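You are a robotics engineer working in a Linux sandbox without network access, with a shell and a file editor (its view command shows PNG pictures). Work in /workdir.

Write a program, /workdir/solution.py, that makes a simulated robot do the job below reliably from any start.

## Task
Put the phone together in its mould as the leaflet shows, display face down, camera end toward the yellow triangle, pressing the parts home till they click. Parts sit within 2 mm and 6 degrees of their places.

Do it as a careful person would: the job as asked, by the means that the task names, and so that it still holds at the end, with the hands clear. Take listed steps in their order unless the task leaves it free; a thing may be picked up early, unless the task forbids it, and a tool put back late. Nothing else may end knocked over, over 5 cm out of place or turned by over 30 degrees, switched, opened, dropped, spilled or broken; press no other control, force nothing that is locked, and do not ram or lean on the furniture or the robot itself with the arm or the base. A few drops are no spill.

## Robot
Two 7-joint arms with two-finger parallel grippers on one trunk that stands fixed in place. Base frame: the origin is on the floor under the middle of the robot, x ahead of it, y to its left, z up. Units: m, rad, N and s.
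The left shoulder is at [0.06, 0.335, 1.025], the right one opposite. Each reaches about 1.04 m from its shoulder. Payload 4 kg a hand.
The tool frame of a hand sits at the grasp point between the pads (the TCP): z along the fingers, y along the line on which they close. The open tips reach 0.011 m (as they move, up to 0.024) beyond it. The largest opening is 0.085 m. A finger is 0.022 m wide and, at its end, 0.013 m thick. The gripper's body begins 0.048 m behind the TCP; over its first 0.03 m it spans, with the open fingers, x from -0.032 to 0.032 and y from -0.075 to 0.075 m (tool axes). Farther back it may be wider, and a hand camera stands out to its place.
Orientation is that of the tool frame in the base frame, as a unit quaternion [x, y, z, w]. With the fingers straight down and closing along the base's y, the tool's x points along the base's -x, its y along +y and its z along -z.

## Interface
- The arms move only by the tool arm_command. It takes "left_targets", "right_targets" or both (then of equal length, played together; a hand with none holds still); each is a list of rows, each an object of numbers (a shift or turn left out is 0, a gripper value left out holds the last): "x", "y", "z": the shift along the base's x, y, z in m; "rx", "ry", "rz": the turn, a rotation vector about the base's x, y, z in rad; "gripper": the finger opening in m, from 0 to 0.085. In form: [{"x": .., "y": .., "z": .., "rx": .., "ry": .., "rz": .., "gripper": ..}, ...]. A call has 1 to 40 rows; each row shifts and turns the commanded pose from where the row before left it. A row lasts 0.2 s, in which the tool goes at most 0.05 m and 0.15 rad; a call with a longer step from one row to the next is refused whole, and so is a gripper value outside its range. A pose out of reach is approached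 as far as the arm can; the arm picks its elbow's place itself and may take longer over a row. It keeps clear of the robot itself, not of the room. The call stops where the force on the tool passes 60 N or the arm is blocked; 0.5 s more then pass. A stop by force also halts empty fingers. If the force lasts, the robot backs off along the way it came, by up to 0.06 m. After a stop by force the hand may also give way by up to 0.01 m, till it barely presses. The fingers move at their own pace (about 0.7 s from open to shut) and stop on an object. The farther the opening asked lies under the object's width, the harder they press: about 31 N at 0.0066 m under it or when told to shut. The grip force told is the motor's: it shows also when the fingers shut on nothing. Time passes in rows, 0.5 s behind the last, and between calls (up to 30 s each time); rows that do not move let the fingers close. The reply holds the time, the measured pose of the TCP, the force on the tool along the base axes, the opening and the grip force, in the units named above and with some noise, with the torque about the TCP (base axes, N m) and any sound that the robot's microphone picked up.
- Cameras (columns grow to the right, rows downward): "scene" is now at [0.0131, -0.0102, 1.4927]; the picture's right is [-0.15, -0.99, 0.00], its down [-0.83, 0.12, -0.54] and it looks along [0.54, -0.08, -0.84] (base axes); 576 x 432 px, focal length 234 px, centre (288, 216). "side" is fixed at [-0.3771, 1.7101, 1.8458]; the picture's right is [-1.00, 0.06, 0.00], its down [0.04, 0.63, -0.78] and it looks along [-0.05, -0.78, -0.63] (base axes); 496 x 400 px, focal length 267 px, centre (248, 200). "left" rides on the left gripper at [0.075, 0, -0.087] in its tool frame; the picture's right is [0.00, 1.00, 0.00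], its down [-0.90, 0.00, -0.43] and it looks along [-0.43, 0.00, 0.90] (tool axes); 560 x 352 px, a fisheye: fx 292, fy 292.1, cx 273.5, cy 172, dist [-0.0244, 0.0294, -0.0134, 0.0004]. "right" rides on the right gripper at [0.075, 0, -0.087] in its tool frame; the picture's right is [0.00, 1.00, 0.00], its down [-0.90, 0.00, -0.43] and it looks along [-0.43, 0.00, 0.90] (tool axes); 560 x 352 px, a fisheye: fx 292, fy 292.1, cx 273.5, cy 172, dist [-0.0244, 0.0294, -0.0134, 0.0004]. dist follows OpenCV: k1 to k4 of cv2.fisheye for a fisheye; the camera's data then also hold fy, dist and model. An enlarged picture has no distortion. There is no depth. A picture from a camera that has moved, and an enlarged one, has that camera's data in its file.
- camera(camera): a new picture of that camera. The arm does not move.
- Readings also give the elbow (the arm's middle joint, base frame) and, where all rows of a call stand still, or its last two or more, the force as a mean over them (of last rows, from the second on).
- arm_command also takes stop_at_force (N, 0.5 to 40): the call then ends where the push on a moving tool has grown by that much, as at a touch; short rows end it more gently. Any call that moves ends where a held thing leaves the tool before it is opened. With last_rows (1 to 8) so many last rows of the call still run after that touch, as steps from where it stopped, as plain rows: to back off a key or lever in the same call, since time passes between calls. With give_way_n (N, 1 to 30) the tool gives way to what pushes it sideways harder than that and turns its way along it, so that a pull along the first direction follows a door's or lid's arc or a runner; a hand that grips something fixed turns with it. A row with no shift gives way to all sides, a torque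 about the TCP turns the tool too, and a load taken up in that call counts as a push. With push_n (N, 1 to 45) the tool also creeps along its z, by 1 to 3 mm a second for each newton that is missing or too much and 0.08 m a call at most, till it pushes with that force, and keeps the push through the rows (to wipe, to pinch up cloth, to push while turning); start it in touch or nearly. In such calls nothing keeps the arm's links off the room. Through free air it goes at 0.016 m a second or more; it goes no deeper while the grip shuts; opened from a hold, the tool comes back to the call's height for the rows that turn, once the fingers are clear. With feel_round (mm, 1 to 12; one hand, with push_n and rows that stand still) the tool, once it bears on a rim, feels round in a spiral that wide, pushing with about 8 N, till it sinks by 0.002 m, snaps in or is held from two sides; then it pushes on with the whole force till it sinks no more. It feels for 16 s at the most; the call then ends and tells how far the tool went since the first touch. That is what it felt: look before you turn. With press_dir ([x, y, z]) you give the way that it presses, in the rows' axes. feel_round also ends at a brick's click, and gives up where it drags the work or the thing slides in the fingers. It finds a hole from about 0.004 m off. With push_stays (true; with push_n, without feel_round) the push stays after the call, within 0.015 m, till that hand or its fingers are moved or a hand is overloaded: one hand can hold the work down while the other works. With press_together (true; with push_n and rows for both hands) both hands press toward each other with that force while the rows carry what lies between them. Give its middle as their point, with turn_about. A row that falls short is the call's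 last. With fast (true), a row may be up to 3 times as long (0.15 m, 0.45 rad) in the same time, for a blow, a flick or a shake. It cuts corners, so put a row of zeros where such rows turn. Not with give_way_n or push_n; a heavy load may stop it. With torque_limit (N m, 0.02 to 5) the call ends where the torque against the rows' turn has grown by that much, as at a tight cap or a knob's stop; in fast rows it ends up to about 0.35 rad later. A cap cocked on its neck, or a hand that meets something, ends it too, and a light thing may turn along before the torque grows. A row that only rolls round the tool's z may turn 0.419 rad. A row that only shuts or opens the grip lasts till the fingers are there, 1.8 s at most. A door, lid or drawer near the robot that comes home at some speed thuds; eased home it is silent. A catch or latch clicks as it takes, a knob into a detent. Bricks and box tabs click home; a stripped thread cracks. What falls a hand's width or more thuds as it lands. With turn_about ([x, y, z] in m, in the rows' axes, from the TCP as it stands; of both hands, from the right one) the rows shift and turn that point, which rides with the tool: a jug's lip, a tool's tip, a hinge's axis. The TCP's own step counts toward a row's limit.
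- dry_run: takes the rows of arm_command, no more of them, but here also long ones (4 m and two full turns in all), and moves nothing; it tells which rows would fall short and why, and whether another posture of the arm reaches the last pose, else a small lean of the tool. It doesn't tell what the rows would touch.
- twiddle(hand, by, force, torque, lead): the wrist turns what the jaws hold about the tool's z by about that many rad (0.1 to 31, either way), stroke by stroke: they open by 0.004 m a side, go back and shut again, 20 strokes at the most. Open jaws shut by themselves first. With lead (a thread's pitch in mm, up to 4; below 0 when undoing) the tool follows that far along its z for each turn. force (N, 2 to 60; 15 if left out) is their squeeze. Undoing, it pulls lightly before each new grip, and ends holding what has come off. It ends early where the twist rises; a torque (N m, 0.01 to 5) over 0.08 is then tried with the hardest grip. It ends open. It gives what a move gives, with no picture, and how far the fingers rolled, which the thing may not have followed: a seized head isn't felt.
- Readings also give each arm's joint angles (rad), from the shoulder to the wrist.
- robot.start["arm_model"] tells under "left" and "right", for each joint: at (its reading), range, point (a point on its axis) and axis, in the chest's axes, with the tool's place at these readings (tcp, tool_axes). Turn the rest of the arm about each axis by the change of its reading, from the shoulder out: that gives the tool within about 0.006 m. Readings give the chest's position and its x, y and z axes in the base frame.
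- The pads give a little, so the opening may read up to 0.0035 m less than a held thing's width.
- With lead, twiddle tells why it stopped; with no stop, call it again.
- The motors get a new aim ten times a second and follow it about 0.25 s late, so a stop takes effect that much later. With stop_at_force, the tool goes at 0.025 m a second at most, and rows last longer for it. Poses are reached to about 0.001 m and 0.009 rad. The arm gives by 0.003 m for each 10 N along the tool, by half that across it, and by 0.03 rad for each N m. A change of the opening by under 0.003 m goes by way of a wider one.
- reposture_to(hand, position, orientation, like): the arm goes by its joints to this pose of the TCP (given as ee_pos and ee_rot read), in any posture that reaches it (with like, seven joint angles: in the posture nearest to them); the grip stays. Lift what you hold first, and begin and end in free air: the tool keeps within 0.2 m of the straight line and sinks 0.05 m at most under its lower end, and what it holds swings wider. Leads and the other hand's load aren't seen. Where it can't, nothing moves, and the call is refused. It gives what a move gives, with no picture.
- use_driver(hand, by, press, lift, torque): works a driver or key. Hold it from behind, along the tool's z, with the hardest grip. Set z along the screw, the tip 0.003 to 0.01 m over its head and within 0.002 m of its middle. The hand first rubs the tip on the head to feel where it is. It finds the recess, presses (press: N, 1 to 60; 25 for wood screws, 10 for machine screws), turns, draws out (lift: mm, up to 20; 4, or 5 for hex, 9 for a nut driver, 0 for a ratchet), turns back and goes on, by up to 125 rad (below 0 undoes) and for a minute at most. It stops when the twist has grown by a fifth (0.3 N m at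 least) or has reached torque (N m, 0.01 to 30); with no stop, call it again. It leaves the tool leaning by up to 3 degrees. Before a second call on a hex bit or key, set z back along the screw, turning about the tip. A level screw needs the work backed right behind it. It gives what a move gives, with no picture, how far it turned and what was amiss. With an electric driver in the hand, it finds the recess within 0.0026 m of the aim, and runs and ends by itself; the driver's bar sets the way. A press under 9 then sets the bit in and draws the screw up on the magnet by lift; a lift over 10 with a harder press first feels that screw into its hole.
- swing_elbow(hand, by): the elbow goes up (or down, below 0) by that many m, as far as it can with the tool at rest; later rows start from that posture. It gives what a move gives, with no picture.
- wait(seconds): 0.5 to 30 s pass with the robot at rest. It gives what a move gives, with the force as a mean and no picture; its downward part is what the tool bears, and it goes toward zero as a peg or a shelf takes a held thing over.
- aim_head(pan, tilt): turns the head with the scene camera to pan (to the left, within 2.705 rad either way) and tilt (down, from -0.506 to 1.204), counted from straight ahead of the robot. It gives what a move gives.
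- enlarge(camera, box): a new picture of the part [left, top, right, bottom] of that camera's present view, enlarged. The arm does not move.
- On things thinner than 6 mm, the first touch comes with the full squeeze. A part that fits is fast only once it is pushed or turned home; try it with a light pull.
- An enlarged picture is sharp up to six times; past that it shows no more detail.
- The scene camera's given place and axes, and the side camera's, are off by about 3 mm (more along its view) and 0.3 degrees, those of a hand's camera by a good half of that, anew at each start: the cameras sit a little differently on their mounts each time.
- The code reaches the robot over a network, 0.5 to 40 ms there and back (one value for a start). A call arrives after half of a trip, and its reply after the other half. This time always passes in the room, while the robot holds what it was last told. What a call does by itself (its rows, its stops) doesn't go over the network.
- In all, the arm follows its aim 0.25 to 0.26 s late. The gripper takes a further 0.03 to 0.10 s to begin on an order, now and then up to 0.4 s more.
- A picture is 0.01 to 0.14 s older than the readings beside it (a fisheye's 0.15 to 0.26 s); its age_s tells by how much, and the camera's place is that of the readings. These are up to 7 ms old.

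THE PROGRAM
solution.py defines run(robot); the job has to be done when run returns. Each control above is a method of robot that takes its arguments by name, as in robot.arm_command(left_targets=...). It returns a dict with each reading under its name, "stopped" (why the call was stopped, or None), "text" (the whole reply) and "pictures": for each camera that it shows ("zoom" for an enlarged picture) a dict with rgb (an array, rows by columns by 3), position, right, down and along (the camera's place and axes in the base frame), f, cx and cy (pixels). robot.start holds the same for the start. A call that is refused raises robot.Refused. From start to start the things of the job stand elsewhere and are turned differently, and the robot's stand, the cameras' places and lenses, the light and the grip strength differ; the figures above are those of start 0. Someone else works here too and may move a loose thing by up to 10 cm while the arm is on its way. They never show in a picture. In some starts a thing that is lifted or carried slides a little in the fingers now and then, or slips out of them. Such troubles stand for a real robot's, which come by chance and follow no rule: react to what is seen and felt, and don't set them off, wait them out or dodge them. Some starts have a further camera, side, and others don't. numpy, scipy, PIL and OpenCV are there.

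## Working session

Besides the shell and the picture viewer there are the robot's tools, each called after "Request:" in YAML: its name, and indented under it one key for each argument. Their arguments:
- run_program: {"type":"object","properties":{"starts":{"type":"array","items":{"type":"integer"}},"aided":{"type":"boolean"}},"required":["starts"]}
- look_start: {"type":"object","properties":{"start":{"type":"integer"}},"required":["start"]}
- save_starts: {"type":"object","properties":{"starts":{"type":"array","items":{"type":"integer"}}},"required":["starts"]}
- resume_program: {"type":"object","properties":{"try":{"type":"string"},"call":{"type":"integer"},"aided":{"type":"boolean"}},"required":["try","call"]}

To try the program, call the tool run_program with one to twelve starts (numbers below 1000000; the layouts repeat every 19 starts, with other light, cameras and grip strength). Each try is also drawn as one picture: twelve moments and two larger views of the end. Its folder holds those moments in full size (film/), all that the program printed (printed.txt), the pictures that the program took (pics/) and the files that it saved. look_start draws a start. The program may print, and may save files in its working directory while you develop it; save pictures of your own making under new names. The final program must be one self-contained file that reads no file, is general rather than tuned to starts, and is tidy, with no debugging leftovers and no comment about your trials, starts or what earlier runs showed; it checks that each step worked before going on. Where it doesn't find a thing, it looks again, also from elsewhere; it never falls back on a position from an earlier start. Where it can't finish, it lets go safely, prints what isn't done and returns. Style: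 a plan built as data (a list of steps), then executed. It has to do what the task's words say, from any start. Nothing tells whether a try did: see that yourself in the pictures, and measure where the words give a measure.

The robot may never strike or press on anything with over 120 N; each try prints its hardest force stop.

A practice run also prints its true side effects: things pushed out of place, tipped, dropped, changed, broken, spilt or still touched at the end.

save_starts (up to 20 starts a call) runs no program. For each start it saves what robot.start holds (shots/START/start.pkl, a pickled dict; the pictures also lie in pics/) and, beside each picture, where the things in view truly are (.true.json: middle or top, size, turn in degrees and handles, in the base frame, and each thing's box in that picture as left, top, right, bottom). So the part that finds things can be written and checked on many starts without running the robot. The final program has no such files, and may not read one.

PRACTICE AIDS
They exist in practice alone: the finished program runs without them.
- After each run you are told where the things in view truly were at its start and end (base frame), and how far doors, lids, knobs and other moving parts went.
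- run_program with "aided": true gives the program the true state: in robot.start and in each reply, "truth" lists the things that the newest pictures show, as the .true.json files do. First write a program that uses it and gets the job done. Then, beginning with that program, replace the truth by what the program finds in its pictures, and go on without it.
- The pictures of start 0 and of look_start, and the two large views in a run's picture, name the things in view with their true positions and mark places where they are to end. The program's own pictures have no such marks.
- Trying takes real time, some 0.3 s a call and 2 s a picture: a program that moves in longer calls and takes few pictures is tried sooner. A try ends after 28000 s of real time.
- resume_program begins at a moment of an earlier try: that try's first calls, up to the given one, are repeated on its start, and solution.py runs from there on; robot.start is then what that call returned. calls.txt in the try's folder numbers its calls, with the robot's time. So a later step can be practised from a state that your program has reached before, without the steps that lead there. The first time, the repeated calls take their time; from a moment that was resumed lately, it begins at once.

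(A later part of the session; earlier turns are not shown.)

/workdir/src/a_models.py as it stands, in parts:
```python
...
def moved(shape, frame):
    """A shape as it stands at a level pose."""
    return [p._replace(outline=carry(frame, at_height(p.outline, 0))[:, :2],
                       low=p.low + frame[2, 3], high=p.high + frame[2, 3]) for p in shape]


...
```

```bash
cd /workdir; show(){ awk "/== sabotage $2/{f=1} f{print} /^R $2/{if(f)exit}" runs/$1/log.txt | grep -v "score\|likeliest\|tri z\|route" | sed 's/deg \[ *-\?0\. *-\?0\. /d[/; s/  */ /g; s/moved.*//; s/; the commanded.*//' | cut -c1-${3:-210}; }; show 048_start2 "lens cover" | grep -v " locate " | tail -n +8 | head -70
```

```text
== 15 lens cover (call 114)
lens cover: what was seen is the lens cover fallen over
lens cover: it is not where it was seen
lens cover: what was seen is the lens cover fallen over
lens cover: what was seen is the loudspeaker
 ov100 inspect tumbled s=0.64 at [179.52 40.39 -14.5 ] d[ -152.78] 
 ov101 inspect tumbled s=0.48 at [180.23 38.99 -15.74] deg [ -4.4 18.57 -151.74] 
 ov102 inspect tumbled s=0.67 at [179.16 41.27 -13. ] d[ -152.55] 
 [156] find(42): FOUND roll 3.1 spin 0.0 [179.16 41.27 -13. ] [ 0. -0. -152.55]
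 SEEN [(array([179., 41., -12.]), 117.0, 180)]
 [156] ways(0): WAYS 2.8 b2.8 x [ 0. 0. -2. 31. 0.] tilt 0.00 | 2.8 b2.8 y [ 0. -0. -2. 18. 0.] tilt 0.00 | 2.7 b2.8 y [ 3.5 -0. -2. 18. 0. ] tilt 0.00
 [160] settle(2): 0.0 miss [-0.02 -0.05 -0.21] [ 1. -4. -1.] tips [179.11 41.29 -13.11] w=35.9 gf=0.0 F=[-1. 0.6 2.4]
 [161] grip(1): tips [180.44 42.37 -11.44] w=27.8 gf=4.4 F=[ 0.2 -1.8 6.4]
 [162] grip(1): tips [180.51 42.19 -10.73] w=32.8 gf=0.1 F=[-0.4 0.1 0. ]
lens cover: the fingers did not close on it
 ov121 inspect tumbled s=0.70 at [180.03 41.05 -14.14] d[ -152.29] 
 ov122 inspect tumbled s=0.47 at [180.72 39.73 -15.19] deg [ -3.29 18.44 -150.58] 
 ov123 inspect tumbled s=0.69 at [179.77 41.69 -13. ] d[ -152.13] 
 [180] find(16): FOUND roll 3.1 spin 0.0 [179.77 41.69 -13. ] [ -0. -0. -152.13]
 SEEN [(array([180., 42., -12.]), 118.0, 180)]
 [180] ways(0): WAYS 2.8 b2.8 y [ 0. 0. -2. 18. 0.] tilt 0.00 | 2.7 b2.8 y [ 3.5 0. -2. 18. 0. ] tilt 0.00 | 2.7 b2.8 y [-3.5 0. -2. 18. 0. ] tilt 0.00
 [190] settle(8): 0.0 miss [ 0.29 -0.32 -0.48] [-2. 1. -4.] tips [179.45 41.41 -13.16] w=22.4 gf=0.0 F=[-1.1 2.4 2. ]
 [191] grip(1): tips [180.25 41.21 -11.57] w=15.1 gf=5.6 F=[-2.4 -0.5 6.6]
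 [192] grip(1): tips [180.55 41.11 -11.46] w=19.8 gf=0.0 F=[-0.8 1.1 -0.1]
lens cover: the fingers did not close on it
 ov142 inspect tumbled s=0.63 at [180.37 41.51 -14.27] d[ -151.53] 
 ov143 inspect tumbled s=0.52 at [180.84 40.59 -14.44] deg [ -7.18 18.05 -151.58] 
 ov144 inspect tumbled s=0.71 at [180.11 42.2 -13. ] d[ -151.64] 
 [211] find(17): FOUND roll 3.1 spin 0.0 [180.11 42.2 -13. ] [ -0. -0. -151.64]
 SEEN [(array([180., 42., -12.]), 118.0, 180)]
 [211] ways(0): WAYS 2.7 b2.8 y [-7. 0. -2. 18. 0.] tilt 0.00 | 2.7 b2.8 x [ 0. 7.33 -2. 31. 0. ] tilt 0.00 | 2.7 b2.8 x [ 0. -7.33 -2. 31. 0. ] tilt 0.00
 [219] settle(6): 0.0 miss [-0.2 -0.5 -0.38] [ 3. -2. 0.] tips [185.78 45.73 -13.24] w=22.7 gf=0.0 F=[-0.5 -0.3 2. ]
 [220] grip(1): tips [185.73 45.65 -11.37] w=15.2 gf=4.0 F=[-2.2 -0.7 6.7]
 [221] grip(1): tips [185.71 45.41 -11.15] w=20.0 gf=0.1 F=[-0.6 -0.1 -0.7]
lens cover: the fingers did not close on it
 ov163 inspect tumbled s=0.64 at [179.6 42.9 -14.26] d[ -151.63] 
 ov164 inspect tumbled s=0.48 at [180.41 41.47 -15.57] deg [ -4.03 18.13 -150.52] 
 ov165 inspect tumbled s=0.68 at [179.34 43.62 -13. ] d[ -151.57] 
 [240] find(17): FOUND roll 3.1 spin 0.0 [179.34 43.62 -13. ] [ -0. -0. -151.57]
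 SEEN [(array([179., 43., -12.]), 118.0, 180)]
 [240] ways(0): WAYS 2.7 b2.8 x [ 0. -7.33 -2. 31. 0. ] tilt 0.00 | 2.6 b2.8 y [10.5 0. -2. 18. 0. ] tilt 0.00 | 2.6 b2.8 x [ 0. 11. -2. 31. 0.] tilt 0.00
 [245] settle(3): 0.0 miss [-0.08 0. -0.31] [ 2. -1. 4.] tips [175.85 50.15 -12.93] w=36.6 gf=0.1 F=[ 0.3 -1.1 1.2]
 [246] grip(1): tips [175.5 50.09 -13.02] w=30.6 gf=17.8 F=[-0.5 0.7 1.2]
 [247] grip(1): tips [176. 50.19 -13.08] w=36.2 gf=0.1 F=[ 0.1 -0.1 0.9]
 [247] settle(0): 0.0 miss [-0.12 0.15 -0.21] [-0. 0. 2.] tips [176. 50.19 -13.08] w=36.2 gf=0.1 F=[ 0.1 -0.1 0.9]
 [248] grip(1): tips [176.59 51.13 -11.12] w=28.1 gf=2.7 F=[-0.1 -1. 3.3]
 [249] grip(1): tips [176.81 50.74 -10.74] w=32.7 gf=0.1 F=[-0.3 0. -0.3]
lens cover: the fingers did not close on it
 ov184 inspect tumbled s=0.65 at [180.03 42.83 -14.79] d[ -150.97] 
 ov185 inspect tumbled s=0.35 at [181.84 42.14 -15.79] deg [ -16.9 15.18 -156.09] 
 ov186 inspect tumbled s=0.67 at [179.67 43.85 -13. ] d[ -151.01] 
 [267] find(16): FOUND roll 3.1 spin 0.0 [179.67 43.85 -13. ] [ -0. -0. -151.01]
 SEEN [(array([180., 44., -12.]), 119.0, 180)]
 [267] ways(0): WAYS 2.6 b2.8 y [10.5 0. -2. 18. 0. ] tilt 0.00 | 2.6 b2.8 x [-0. 11. -2. 31. 0.] tilt 0.00 | 2.6 b2.8 y [14. 0. -2. 18. 0.] tilt 0.00
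 [277] settle(8): 0.0 miss [ 0.01 -0.23 -0.48] [-1. -2. 2.] tips [170.26 38.75 -13.16] w=22.3 gf=0.0 F=[0. 0.2 2.4]
 [278] grip(1): tips [170.69 38.79 -11.38] w=15.0 gf=5.2 F=[-2. -1.2 6.1]
 [279] grip(1): tips [170.76 38.65 -11.05] w=20.1 gf=0.1 F=[ 0.3 -0.6 0.4]
lens cover: the fingers did not close on it
 ov205 inspect tumbled s=0.63 at [179.47 43.85 -14.3 ] d[ -151.3] 
 ov206 inspect tumbled s=0.37 at [180.54 43.36 -14.35] deg [ -10.89 17.75 -152.75] 
 ov207 inspect tumbled s=0.68 at [179.21 44.57 -13. ] d[ -151.24] 
 [298] find(17): FOUND roll 3.1 spin 0.0 [179.21 44.57 -13. ] [ -0. -0. -151.24]
 SEEN [(array([179., 45., -12.]), 119.0, 180)]
 [298] ways(0): WAYS 2.6 b2.8 x [-0. 11. -2. 31. 0.] tilt 0.00 | 2.6 b2.8 y [-14. -0. -2. 18. 0.] tilt 0.00 | 2.5 b2.8 y [17.5 -0. -2. 18. 0. ] tilt 0.00
 [303] settle(3): 0.0 miss [ 0.02 -0.04 -0.11] [ 4. 1. -0.] tips [184.47 34.9 -13.2 ] w=36.0 gf=0.6 F=[-0.2 -0.3 1. ]
 [304] grip(1): tips [184.48 34.98 -13.19] w=31.0 gf=17.4 F=[-0.3 1.8 2.6]
 ov208 in_hand tumbled s=0.57 at [179.82 44.31 22.59] deg [ 0.32 0.06 -151.82] 
 ov209 in_hand tumbled s=0.67 at [179.94 44.23 22.59] deg [ 0.54 0.12 -151.82] 
 ov210 in_hand tumbled s=0.60 at [177.04 39.77 4.83] deg [0.31 0.55 0.17] 
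 [315] settle(2): 0.0 miss [ 0.01 0.5 -0.09] [-4. -0. 1.] tips [178. 50.48 -12.29] w=31.0 gf=17.8 F=[ 0.1 -0.1 0.4]
```

```bash
cd /workdir; cat > tmp/show.sh <<'EOF'
awk "/== sabotage $2/{f=1} f{print} /^R $2/{if(f)exit}" /workdir/runs/$1/log.txt | grep -v "route" | sed 's/deg \[ *-\?0\. *-\?0\. /d[/; s/  */ /g; s/moved.*//; s/; the commanded.*//' | awk '/^ score/{printf " %s",$2; next} {printf "\n%s",$0}' | cut -c1-${3:-200}
EOF
sh tmp/show.sh 048_start0 "board cover" | awk '/^== 7/{f=1} f' | head -40;  sh tmp/show.sh 048_start2 "port cover" | awk '/^== 11/{f=1} f' | grep -v "settle\|grip(" | head -50
```

```text
== 7 board cover (call 303)
 likeliest [(0.53, (-165, 44)), (0.5, (-149, 38)), (0.46, (-108, 85)), (0.46, (-165, 43)), (0.45, (-107, 85))] 0s
 ov110 locate board cover s=0.27 at [-165.07 46.58 -5. ] d[ 1.54]  0.50
 ov111 locate board cover s=0.19 at [-182.04 46.33 -5. ] d[ 179.77]  0.34
 ov112 locate board cover s=0.29 at [-165.44 47.97 -5. ] d[ 1.49]  0.56
 ov113 locate board cover s=0.21 at [-153.87 42.07 -5. ] d[ 174.69]  0.23
 ov114 locate tumbled s=0.06 at [-158.99 42.37 -5. ] d[ -102.82]  0.43
 ov115 locate earpiece s=0.28 at [-169.64 47.61 -5. ] d[ -88.53]  0.23
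 ov116 locate main camera s=0.06 at [-159.54 43.6 -5. ] d[ -45.07]  0.24
 ov117 locate charging board s=0.15 at [-161.13 50.9 -5. ] d[ -89.5]  0.37
 ov118 locate loudspeaker s=0.22 at [-165.22 48.19 -5. ] d[ 91.5]  0.47
 ov119 locate port cover s=0.45 at [-171.1 47.57 -5. ] d[ -88.54]  0.40
 ov120 locate lens cover s=0.02 at [-159.43 42.51 -5. ] d[ 71.55]  0.29
 tri z -6.3 gap 1.3
 ov121 inspect board cover s=0.27 at [-164.96 47.24 -4.13] d[ 1.57] 
 ov122 inspect board cover s=0.29 at [-165.08 47.06 -4.01] deg [0.33 3.52 1.57] 
board cover: its edges do not fit the pictures
 ov123 locate board cover s=0.27 at [-165.14 46.45 -5. ] d[ 1.56]  0.47
 ov124 locate board cover s=0.28 at [-148.58 37.64 -5. ] d[ 173.42]  0.55
 ov125 locate board cover s=0.22 at [-142.76 40.05 -5. ] d[ 174.37]  0.56
 ov126 locate board cover s=0.19 at [-165.18 46.13 -5. ] d[ 1.17]  0.54
 ov127 locate tumbled s=0.45 at [-151.61 40.94 -5. ] d[ -5.47]  0.58
 ov128 locate earpiece s=0.23 at [-148.63 40.01 -5. ] d[ 84.34]  0.33
 ov129 locate main camera s=0.11 at [-148.76 38.86 -5. ] d[ 84.39]  0.41
 ov130 locate charging board s=0.12 at [-137.1 38.73 -5. ] d[ 84.61]  0.29
 ov131 locate loudspeaker s=0.20 at [-142.99 40.95 -5. ] d[ -95.56]  0.46
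 ov132 locate port cover s=0.18 at [-150.88 39.19 -5. ] d[ -5.49]  0.27
 ov133 locate lens cover s=0.15 at [-148.42 41.41 -5. ] d[ 174.97]  0.57
 tri z -0.2 gap 5.0
 ov134 locate board cover s=0.27 at [-150.88 36.54 -0.15] d[ 171.48]  0.51
 ov135 locate board cover s=0.32 at [-151.8 37.1 -0.15] d[ -5.32]  0.49
 ov136 locate board cover s=0.19 at [-145.08 39.89 -0.15] d[ -5.63]  0.52
 ov137 locate board cover s=0.42 at [-144.2 39.83 -0.15] d[ 174.59]  0.53
 ov138 locate tumbled s=0.45 at [-144.86 40.56 -0.15] d[ -5.45]  0.68
 ov139 locate earpiece s=0.42 at [-138.02 39.22 -0.15] d[ 84.64]  0.31
 ov140 locate main camera s=0.28 at [-139.71 38.29 -0.15] d[ 84.41]  0.35
 ov141 locate charging board s=0.28 at [-143.04 40.45 -0.15] d[ -96.33]  0.23
 ov142 locate loudspeaker s=0.27 at [-143.49 39.88 -0.15] d[ 84.61]  0.50
 ov143 locate port cover s=0.32 at [-142.68 40.66 -0.15] d[ -5.54]  0.61
 ov144 locate lens cover s=0.17 at [-148.96 41.73 -0.15] d[ -5.47]  0.59
== 11 port cover (call 425)
 likeliest [(0.84, (121, 113)), (0.75, (121, 113)), (0.62, (121, 113)), (0.51, (113, 154)), (0.5, (113, 154))] 0s
 ov243 locate port cover s=0.59 at [120.05 113.88 -5. ] d[ 13.34]  0.83
 ov244 locate port cover s=0.56 at [117.58 117.02 -5. ] d[ 13.41]  0.82
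 ov245 locate tumbled s=0.54 at [116.56 115.94 -5. ] d[ -166.52]  0.82
 ov246 locate tumbled s=0.08 at [113.01 115.15 -5. ] d[ 52.46]  0.38
 ov247 locate tumbled s=0.18 at [113.95 116.14 -5. ] d[ 132.38]  0.56
 ov248 locate selfie camera s=0.22 at [119.02 117.98 -5. ] d[ -165.83]  0.20
 ov249 locate earpiece s=0.36 at [117.18 115.38 -5. ] d[ -166.64]  0.41
 ov250 locate wide camera s=0.12 at [112.2 112.31 -5. ] d[ -97.03]  0.12
 ov251 locate main camera s=0.39 at [115.89 116.53 -5. ] d[ -166.45]  0.18
 ov252 locate board cover s=0.28 at [120.28 118.5 -5. ] d[ 13.76]  0.41
 ov253 locate vibration motor s=0.18 at [119.13 115.28 -5. ] d[ -141.45]  0.17
 ov254 locate charging board s=0.09 at [111.76 122.28 -5. ] d[ 16.5]  0.28
 ov255 locate loudspeaker s=0.18 at [114.9 121.09 -5. ] d[ -166.7]  0.42
 tri z -13.5 gap 1.3
 ov256 locate port cover s=0.65 at [121.66 116.53 -13.48] d[ 13.34]  0.87
 ov257 locate port cover s=0.82 at [121.91 117.63 -13.48] d[ 13.31]  0.85
 ov258 locate tumbled s=0.92 at [121.81 117.61 -13.48] d[ -166.65]  0.86
 ov259 locate tumbled s=0.06 at [119.36 117.12 -13.48] d[ 59.29]  0.39
 ov260 locate tumbled s=0.22 at [117.48 116.45 -13.48] d[ 87.12]  0.55
 tri z -14.3 gap 1.1
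 ov261 inspect port cover s=0.65 at [121.38 117.4 -12.55] d[ 13.34] 
 ov262 inspect port cover s=0.65 at [122.87 117.95 -14.54] deg [ 4.39 -19.64 13.57] 
 ov263 inspect port cover s=0.81 at [121.67 117.56 -13. ] d[ 13.36] 
 [440] find(15): FOUND roll 0.0 spin 0.0 [121.67 117.56 -13. ] [ 0. -0. 13.36]
 SEEN [(array([121., 117., -11.]), 103.0, 180)]
 [440] ways(0): WAYS 3.0 b4.3 x [-0. 0. -2. 16.4 0. ] tilt 0.00 | 2.9 b4.3 x [-0. 4.25 -2. 16.4 0. ] tilt 0.00 | 2.9 b4.3 x [-0. 8.5 -2. 16.4 0. ] tilt 0.00
 ov264 in_hand port cover s=0.32 at [121.75 117.96 21.8 ] deg [ 0.04 -0.39 13.38] 
 ov265 in_hand port cover s=0.43 at [122.39 115.61 21.8 ] deg [ 0.05 -0.37 13.38] 
 ov266 in_hand port cover s=0.27 at [171.72 147.9 13.2 ] deg [ 0.22 -0.31 -1.43] 
 ov267 in_hand port cover s=0.40 at [171.72 145.49 13.19] deg [ 0.24 -0.19 -1.43] 
 [467] put_back(10): PUT BACK
 likeliest [(0.73, (171, 148)), (0.73, (171, 148)), (0.54, (171, 148)), (0.39, (184, 175)), (0.38, (184, 191))] 0s
 ov268 locate port cover s=0.72 at [171.67 147.79 -5. ] d[ -1.06]  0.77
 ov269 locate port cover s=0.78 at [172.79 147.85 -5. ] d[ -1.58]  0.74
 ov270 locate tumbled s=0.85 at [172.79 147.86 -5. ] d[ 178.24]  0.76
 ov271 locate tumbled s=0.08 at [170.05 148.07 -5. ] d[ 44.81]  0.42
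 ov272 locate tumbled s=0.28 at [172.37 148.03 -5. ] d[ 92.98]  0.57
 tri z -3.5 gap 0.8
 ov273 inspect port cover s=0.68 at [171.14 147.9 -1.8 ] d[ -1.63] 
 ov274 inspect port cover s=0.69 at [172.91 147.82 -3.95] deg [ -0.56 -22.03 -1.66] 
 ov275 inspect port cover s=0.81 at [171.17 147.89 -1.8 ] d[ -1.7] 
 [477] find(10): FOUND roll 0.0 spin 0.0 [171.17 147.89 -1.8 ] [-0. -0. -1.7]
 SEEN [(array([171., 148., 0.]), 88.0, 180)]
 [477] ways(0): WAYS 4.2 b3.6 y [ 1.5 0. 0.5 13. 0. ] tilt 0.00 | 3.0 b6.3 x [-0. 0. -2. 16.4 0. ] tilt 0.00 | 3.0 b6.1 y [ 0. -0. -2. 13. 0.] tilt 0.00
 ov276 in_hand port cover s=0.72 at [171.6 148.33 24.1 ] deg [ 0.2 0.03 -1.68] 
 ov277 in_hand port cover s=0.72 at [171.63 148.33 24.1 ] deg [ 0.15 0.02 -1.68] 
 ov278 in_hand port cover s=0.68 at [171.42 148.12 14.2 ] deg [ 0.18 0.05 -1.68] 
 [491] arm_command ['stopped in row 6 (right hand): the force on the tool changed by as much as was asked
```

```bash
cd /workdir; ls; ls src tmp | head -100; wc -l src/*
```

```text
body.py
build.sh
exp1.py
lib0.py
pics
runs
shots
solution.py
src
start0
tmp
src:
a_models.py
b_vision.py
c_arm.py
d_job.py
dev.py

tmp:
ba.py
cases.pkl
chk.py
drops.py
e10.py
e11.py
e12.py
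e13.py
e14.py
e15.py
e16.py
e17.py
e2.py
e3.py
e4.py
e5.py
e6.py
e7.py
e8.py
e9.py
flips.py
lat.py
layouts.pkl
leaf.png
leaf0.png
leaf1.png
lg.py
lv.py
m.png
m2.png
mont.py
moulds.py
offs.py
og.py
ortho.py
ov.py
ov.txt
ov0.png
ov12.png
ov18.png
ov6.png
overview.py
p1.py
p2.py
p3.py
p4.py
p5.py
p6.py
show.sh
src_v1
src_v2
src_v3
src_v4
src_v5
src_v6
src_v7
src_v8
sub.py
t1.py
t2.py
t20.py
t21.py
t22.py
t3.py
t4.py
t5.py
t6.py
t7.py
t8.py
tv.py
  226 src/a_models.py
  252 src/b_vision.py
  228 src/c_arm.py
  742 src/d_job.py
  137 src/dev.py
 1585 total
```

```bash
cd /workdir; cat src/a_models.py
```

```text
"""Assemble the phone in its mould, following the leaflet.

Lengths are millimetres and poses are 4 x 4 matrices; metres appear only in the calls to the robot.
A part's own frame has its origin in the middle of its underside and y toward the phone's camera end.
The mould's frame has its origin on the middle of the red bed and y toward the yellow triangle.
"""
import itertools
from collections import namedtuple
from contextlib import suppress

import cv2
import numpy as np
from scipy.optimize import least_squares
from scipy.sparse.csgraph import shortest_path
from scipy.spatial.transform import Rotation

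# ------------------------------------------------------------------ poses


def pose(x=0.0, y=0.0, z=0.0, yaw=0.0):
    c, s = np.cos(yaw), np.sin(yaw)
    return np.array([[c, -s, 0, x], [s, c, 0, y], [0, 0, 1, z], [0, 0, 0, 1.0]])


def rigid(shift=(0, 0, 0), turn=(0, 0, 0)):
    result = pose(*shift)
    result[:3, :3] = cv2.Rodrigues(np.array(turn, float))[0]
    return result


def inverse(frame):
    return np.linalg.inv(frame)


def carry(frame, points):
    return np.asarray(points, float) @ frame[:3, :3].T + frame[:3, 3]


def at_height(points, z):
    return np.column_stack([points, np.full(len(points), z)])


def yaw_of(frame):
    return np.arctan2(frame[1, 0], frame[0, 0])


def turn_of(frame):
    return Rotation.from_matrix(frame[:3, :3]).as_rotvec()


def tilt_of(frame):
    return np.arccos(np.clip(frame[2, 2], -1, 1))


def wrap(angle, period=2 * np.pi):
    return (angle + period / 2) % period - period / 2


def levelled(frame):
    return pose(*frame[:3, 3], yaw_of(frame))


# ------------------------------------------------------------------ what the things look like

METAL, STEEL, FLOOR, RIM = (170, 170, 165), (140, 142, 142), (98, 100, 104), (70, 72, 76)
BLACK, CHARCOAL, GLASS, WHITE = (36, 36, 37), (78, 82, 88), (34, 38, 62), (205, 210, 215)
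ORANGE, COPPER, GOLD, YELLOW = (205, 132, 38), (175, 112, 58), (170, 138, 52), (225, 190, 38)
RED, BED, BLUE, NAVY = (170, 52, 48), (165, 62, 58), (40, 78, 150), (36, 72, 125)
GREEN, TEAL, SHADE, PRINT = (42, 102, 70), (48, 106, 106), (16, 32, 40), (140, 145, 165)
MAT, WOOD = (92, 132, 162), (185, 146, 100)
MIRROR = (165, 165, 160)     # bare metal, which may look lighter or darker than what lies beside it

Prism = namedtuple("Prism", "outline low high colour sharp")


def outline(x0, x1, y0, y1, radius=0.0):
    corners = [(x1 - radius, y1 - radius), (x0 + radius, y1 - radius),
               (x0 + radius, y0 + radius), (x1 - radius, y0 + radius)]
    arc = np.linspace(0, np.pi / 2, 7 if radius else 1)
    return np.array([(x + radius * np.cos(a + k * np.pi / 2), y + radius * np.sin(a + k * np.pi / 2))
                     for k, (x, y) in enumerate(corners) for a in arc])


def box(x0, x1, y0, y1, low, high, colour, radius=0.0, sharp=True):
    """A block with rounded corners; sharp is false for a blur of print that has no edge to measure."""
    return [Prism(outline(x0, x1, y0, y1, radius), low, high, colour, sharp)]


def slab(width, length, high, colour, radius=0.0):
    return box(-width / 2, width / 2, -length / 2, length / 2, 0, high, colour, radius)


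def disc(x, y, radius, low, high, colour):
    arc = np.linspace(0, 2 * np.pi, 24, endpoint=False)
    return [Prism(np.column_stack([x + radius * np.cos(arc), y + radius * np.sin(arc)]), low, high, colour, True)]


def fence(x, y, width, length, wall, low, high, colour, radius):
    outer, inner = (outline(x - width / 2 + d, x + width / 2 - d, y - length / 2 + d, y + length / 2 - d, radius - d)
                    for d in (0, wall))
    return [Prism(np.array([outer[k - 1], outer[k], inner[k], inner[k - 1]]), low, high, colour, True)
            for k in range(len(outer))]


def camera_module(side, high, colour, barrel, lens):
    return (slab(side, side, high, colour) + disc(0, 0, barrel, high, high + 0.9, BLACK)
            + disc(0, 0, lens, high + 0.9, high + 1, GLASS))


def moved(shape, frame):
    """A shape as it stands at a level pose."""
    return [p._replace(outline=carry(frame, at_height(p.outline, 0))[:, :2],
                       low=p.low + frame[2, 3], high=p.high + frame[2, 3]) for p in shape]


def tumbled(shape, turn):
    """A shape as it rests on the ground after a turn onto its back or onto a side."""
    corners = carry(turn, bounds(shape))
    rest = pose(*-corners.mean(0)[:2], -corners[:, 2].min()) @ turn
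    solids = [carry(rest, np.vstack([at_height(p.outline, z) for z in (p.low, p.high)])).round(2) for p in shape]
    return [p._replace(outline=cv2.convexHull(np.float32(solid[:, :2]))[:, 0].astype(float),
                       low=solid[:, 2].min(), high=solid[:, 2].max()) for p, solid in zip(shape, solids)]


def ribs(*lines):
    return [p for line in lines for p in box(*line, 1, 2.4, BLACK)]


def screws(radius, low, high, *places):
    return [p for x, y in places for p in disc(x, y, radius, low, high, METAL)]


def guides():
    return [p for sx, sy in itertools.product((-1, 1), repeat=2) for x, y in (((31, 37.5), (48.5, 64.5)),
                                                                             ((14.5, 37.5), (65, 71.5)))
            for p in box(*sorted(np.multiply(x, sx)), *sorted(np.multiply(y, sy)), -10.8, 5, STEEL, sharp=False)]


SHAPES = {
    "mould": box(-49.5, 49.5, -85, 93, -18, -10.8, METAL, sharp=False) + guides()
    + box(-20, 20, -62, 62, -10.8, -0.9, STEEL, sharp=False) + box(-19.9, 19.9, -62, 62, -0.9, 0, BED)
    + [Prism(np.array([(-12, 74.1), (12, 74.1), (0, 91.1)]), -10.8, 5, YELLOW, True)],
    "display": slab(60, 128, 1.8, BLACK, 8) + box(-29.5, 29.5, -63.5, 63.5, 1.8, 2, METAL, 7.5)
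    + box(-19, -9, -14, 48.3, 2, 2.05, BLACK) + box(-18, -10, 16, 28.5, 2.05, 2.1, WHITE)
    + box(-19, -9, -22, -14, 2, 2.1, ORANGE) + box(-22, 12.4, 48.3, 61.3, 2, 2.1, ORANGE)
    + box(-5.7, 10.3, 50, 55.5, 2.1, 2.15, TEAL),
    "middle frame": slab(60, 128, 0.99, RIM, 8) + box(-27.5, 27.5, -61.5, 61.5, 0.99, 1, FLOOR, 5.5)
    + box(-17, 17, -30, 15, 1, 1.05, COPPER) + fence(0, 0, 57.4, 125.4, 1.2, 1, 3, BLACK, 6.7)
    + ribs((-27.5, 27.5, 49.5, 50.5), (-27.5, 27.5, 23, 24), (-27.5, 27.5, -38.8, -37.8),
           (-9, -8, 50.5, 61.5), (8, 9, 50.5, 61.5), (20, 21, 50.5, 61.5),
           (-23.5, -22.5, -37.8, 23), (22.5, 23.5, -37.8, 23), (17.1, 27.5, -50.2, -49.2),
           (-22.7, -21.7, -61.5, -38.8), (-2.7, -1.7, -61.5, -38.8), (16.1, 17.1, -61.5, -38.8))
    + screws(1.1, 1, 1.3, (-24, 54), (-18, 56), (-25, -46), (21.5, -55)),
    "earpiece": slab(15, 10, 4, METAL) + box(-5.5, 5.5, -2.5, 2.5, 4, 4.15, RED, 2),
    "selfie camera": camera_module(10, 3.5, ORANGE, 3.8, 2),
    "main board": slab(54, 24.6, 0.8, GREEN) + box(4.1, 26.1, -4.4, 11.3, 0.8, 2.3, METAL)
    + fence(-18.8, 2.2, 15.2, 15.2, 0.7, 0.8, 1.9, METAL, 1) + fence(-4.9, 2.2, 12.2, 12.2, 0.7, 0.8, 1.9, METAL, 1)
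    + box(4.4, 15.4, -10.9, -6.9, 0.8, 1.7, BLACK),
    "board cover": slab(23, 16.4, 2.4, BLACK, 1.3) + box(-10.6, 0, -7.3, 7.3, 2.4, 2.6, METAL)
    + screws(1.1, 2.4, 2.8, (8.5, -5.2), (8.5, 5.2)),
    "wide camera": camera_module(9.8, 3, BLUE, 3.75, 1.9),
    "main camera": camera_module(12.8, 3.5, METAL, 4.9, 2.6),
    "vibration motor": disc(0, 0, 4.6, 0, 3.9, GOLD) + disc(0, 0, 3, 3.9, 4.2, BLACK),
    "charging board": slab(16.8, 21.5, 0.8, NAVY) + box(-2.9, 8.1, 5.3, 9.3, 0.8, 1.8, BLACK)
    + box(-4.4, 4.4, -10.9, -3.8, 0.8, 3.6, METAL, 0.8),
    "loudspeaker": slab(18, 21.4, 4.5, BLACK) + box(-7, 7, -0.9, 9, 4.5, 4.7, METAL)
    + box(-6, 6, -10.75, -7.5, 4.5, 4.6, CHARCOAL),
    "port cover": box(-8.2, -5.2, -6.5, 6.5, 0, 3.2, MIRROR) + box(5.2, 8.2, -6.5, 6.5, 0, 3.2, MIRROR)
    + box(-8.2, 8.2, -6.5, 6.5, 3.2, 4.1, MIRROR, 1) + screws(1.2, 4.1, 4.3, (-6, 0), (6, 0)),
    "battery": box(-22, 22, -30, 24.5, 0, 4.4, WHITE) + box(-22, 22, 24.5, 30, 0, 4.5, ORANGE)
    + box(-16, 16, 13, 18, 4.4, 4.45, PRINT, sharp=False) + box(-10.5, 10.5, -24, -15.5, 4.4, 4.45, STEEL, sharp=False),
    "link cable": box(-5.2, 5.2, -37.4, -33.4, 0, 2.9, METAL) + box(-5.2, 5.2, 33.4, 37.4, 0, 2.9, METAL)
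    + box(-5.5, 5.5, -37.5, 22.3, 2.9, 3.4, BLACK) + box(-5.5, 5.5, 22.3, 37.6, 2.9, 3, BLACK, sharp=False)
    + box(-5.5, 5.5, 22.3, 37.6, 3, 3.4, ORANGE),
    "back": slab(60, 128, 6.9, TEAL, 8) + box(-25.6, 1.3, 32, 45.8, 6.9, 6.95, SHADE),
    "lens cover": slab(31, 18, 2.4, BLACK, 4.5) + disc(-6.4, 0, 6, 2.4, 2.7, METAL) + disc(-6.4, 0, 5, 2.7, 2.8, GLASS)
    + disc(7.4, 0, 4, 2.4, 2.7, METAL) + disc(7.4, 0, 3, 2.7, 2.8, GLASS),
}


def bounds(shape, margin=0.0):
    """The eight corners of the box round a shape."""
    points = np.vstack([p.outline for p in shape])
    (x0, y0), (x1, y1) = points.min(0) - margin, points.max(0) + margin
    return np.array(list(itertools.product((x0, x1), (y0, y1), (min(p.low for p in shape), height_of(shape)))))


def radius_of(shape):
    return np.hypot(*bounds(shape)[:, :2].T).max()


def height_of(shape):
    return max(p.high for p in shape)


def highest(shape, footprint):
    """The top of what a shape has under a convex footprint."""
    footprint = cv2.convexHull(np.float32(footprint[:, :2]))
    if cv2.contourArea(footprint) < 0.05:
        return -np.inf
    return max((p.high for p in shape if cv2.intersectConvexConvex(np.float32(p.outline), footprint)[0] > 0.05),
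               default=-np.inf)


def stand_of(shape):
    """The block that a part waits on, a little too wide."""
    half = bounds(shape)[-1, :2]
    x, y = half * np.where(half < half.max(), 0.55, 0.7) + 0.7
    underside = min(p.low for p in shape if cv2.pointPolygonTest(np.float32(p.outline), (0, 0), False) > 0)
    return box(-x, x, -y, y, -8, underside, MAT)


def mat_of(homes):
    """The mat that carries the stands of these parts, given by name with their poses."""
    frame = homes[max(homes, key=lambda name: radius_of(SHAPES[name]))]
    corners = np.vstack([carry(inverse(frame) @ home, bounds(SHAPES[name])) for name, home in homes.items()])
    x, y = (corners[:, 0].min() + corners[:, 0].max()) / 2, corners[:, 1].min() - 8
    return moved(box(x - 86, x + 86, y, y + 300, -13, -8, MAT), frame)


def flanks_of(shape):
    """Points along the edges of a shape."""
    return np.vstack([at_height(np.linspace(start, end, int(np.hypot(*(end - start))) + 2), z)
                      for p in shape
                      for start, end in zip(p.outline, np.roll(p.outline, 1, 0)) for z in (p.low, p.high)])
```

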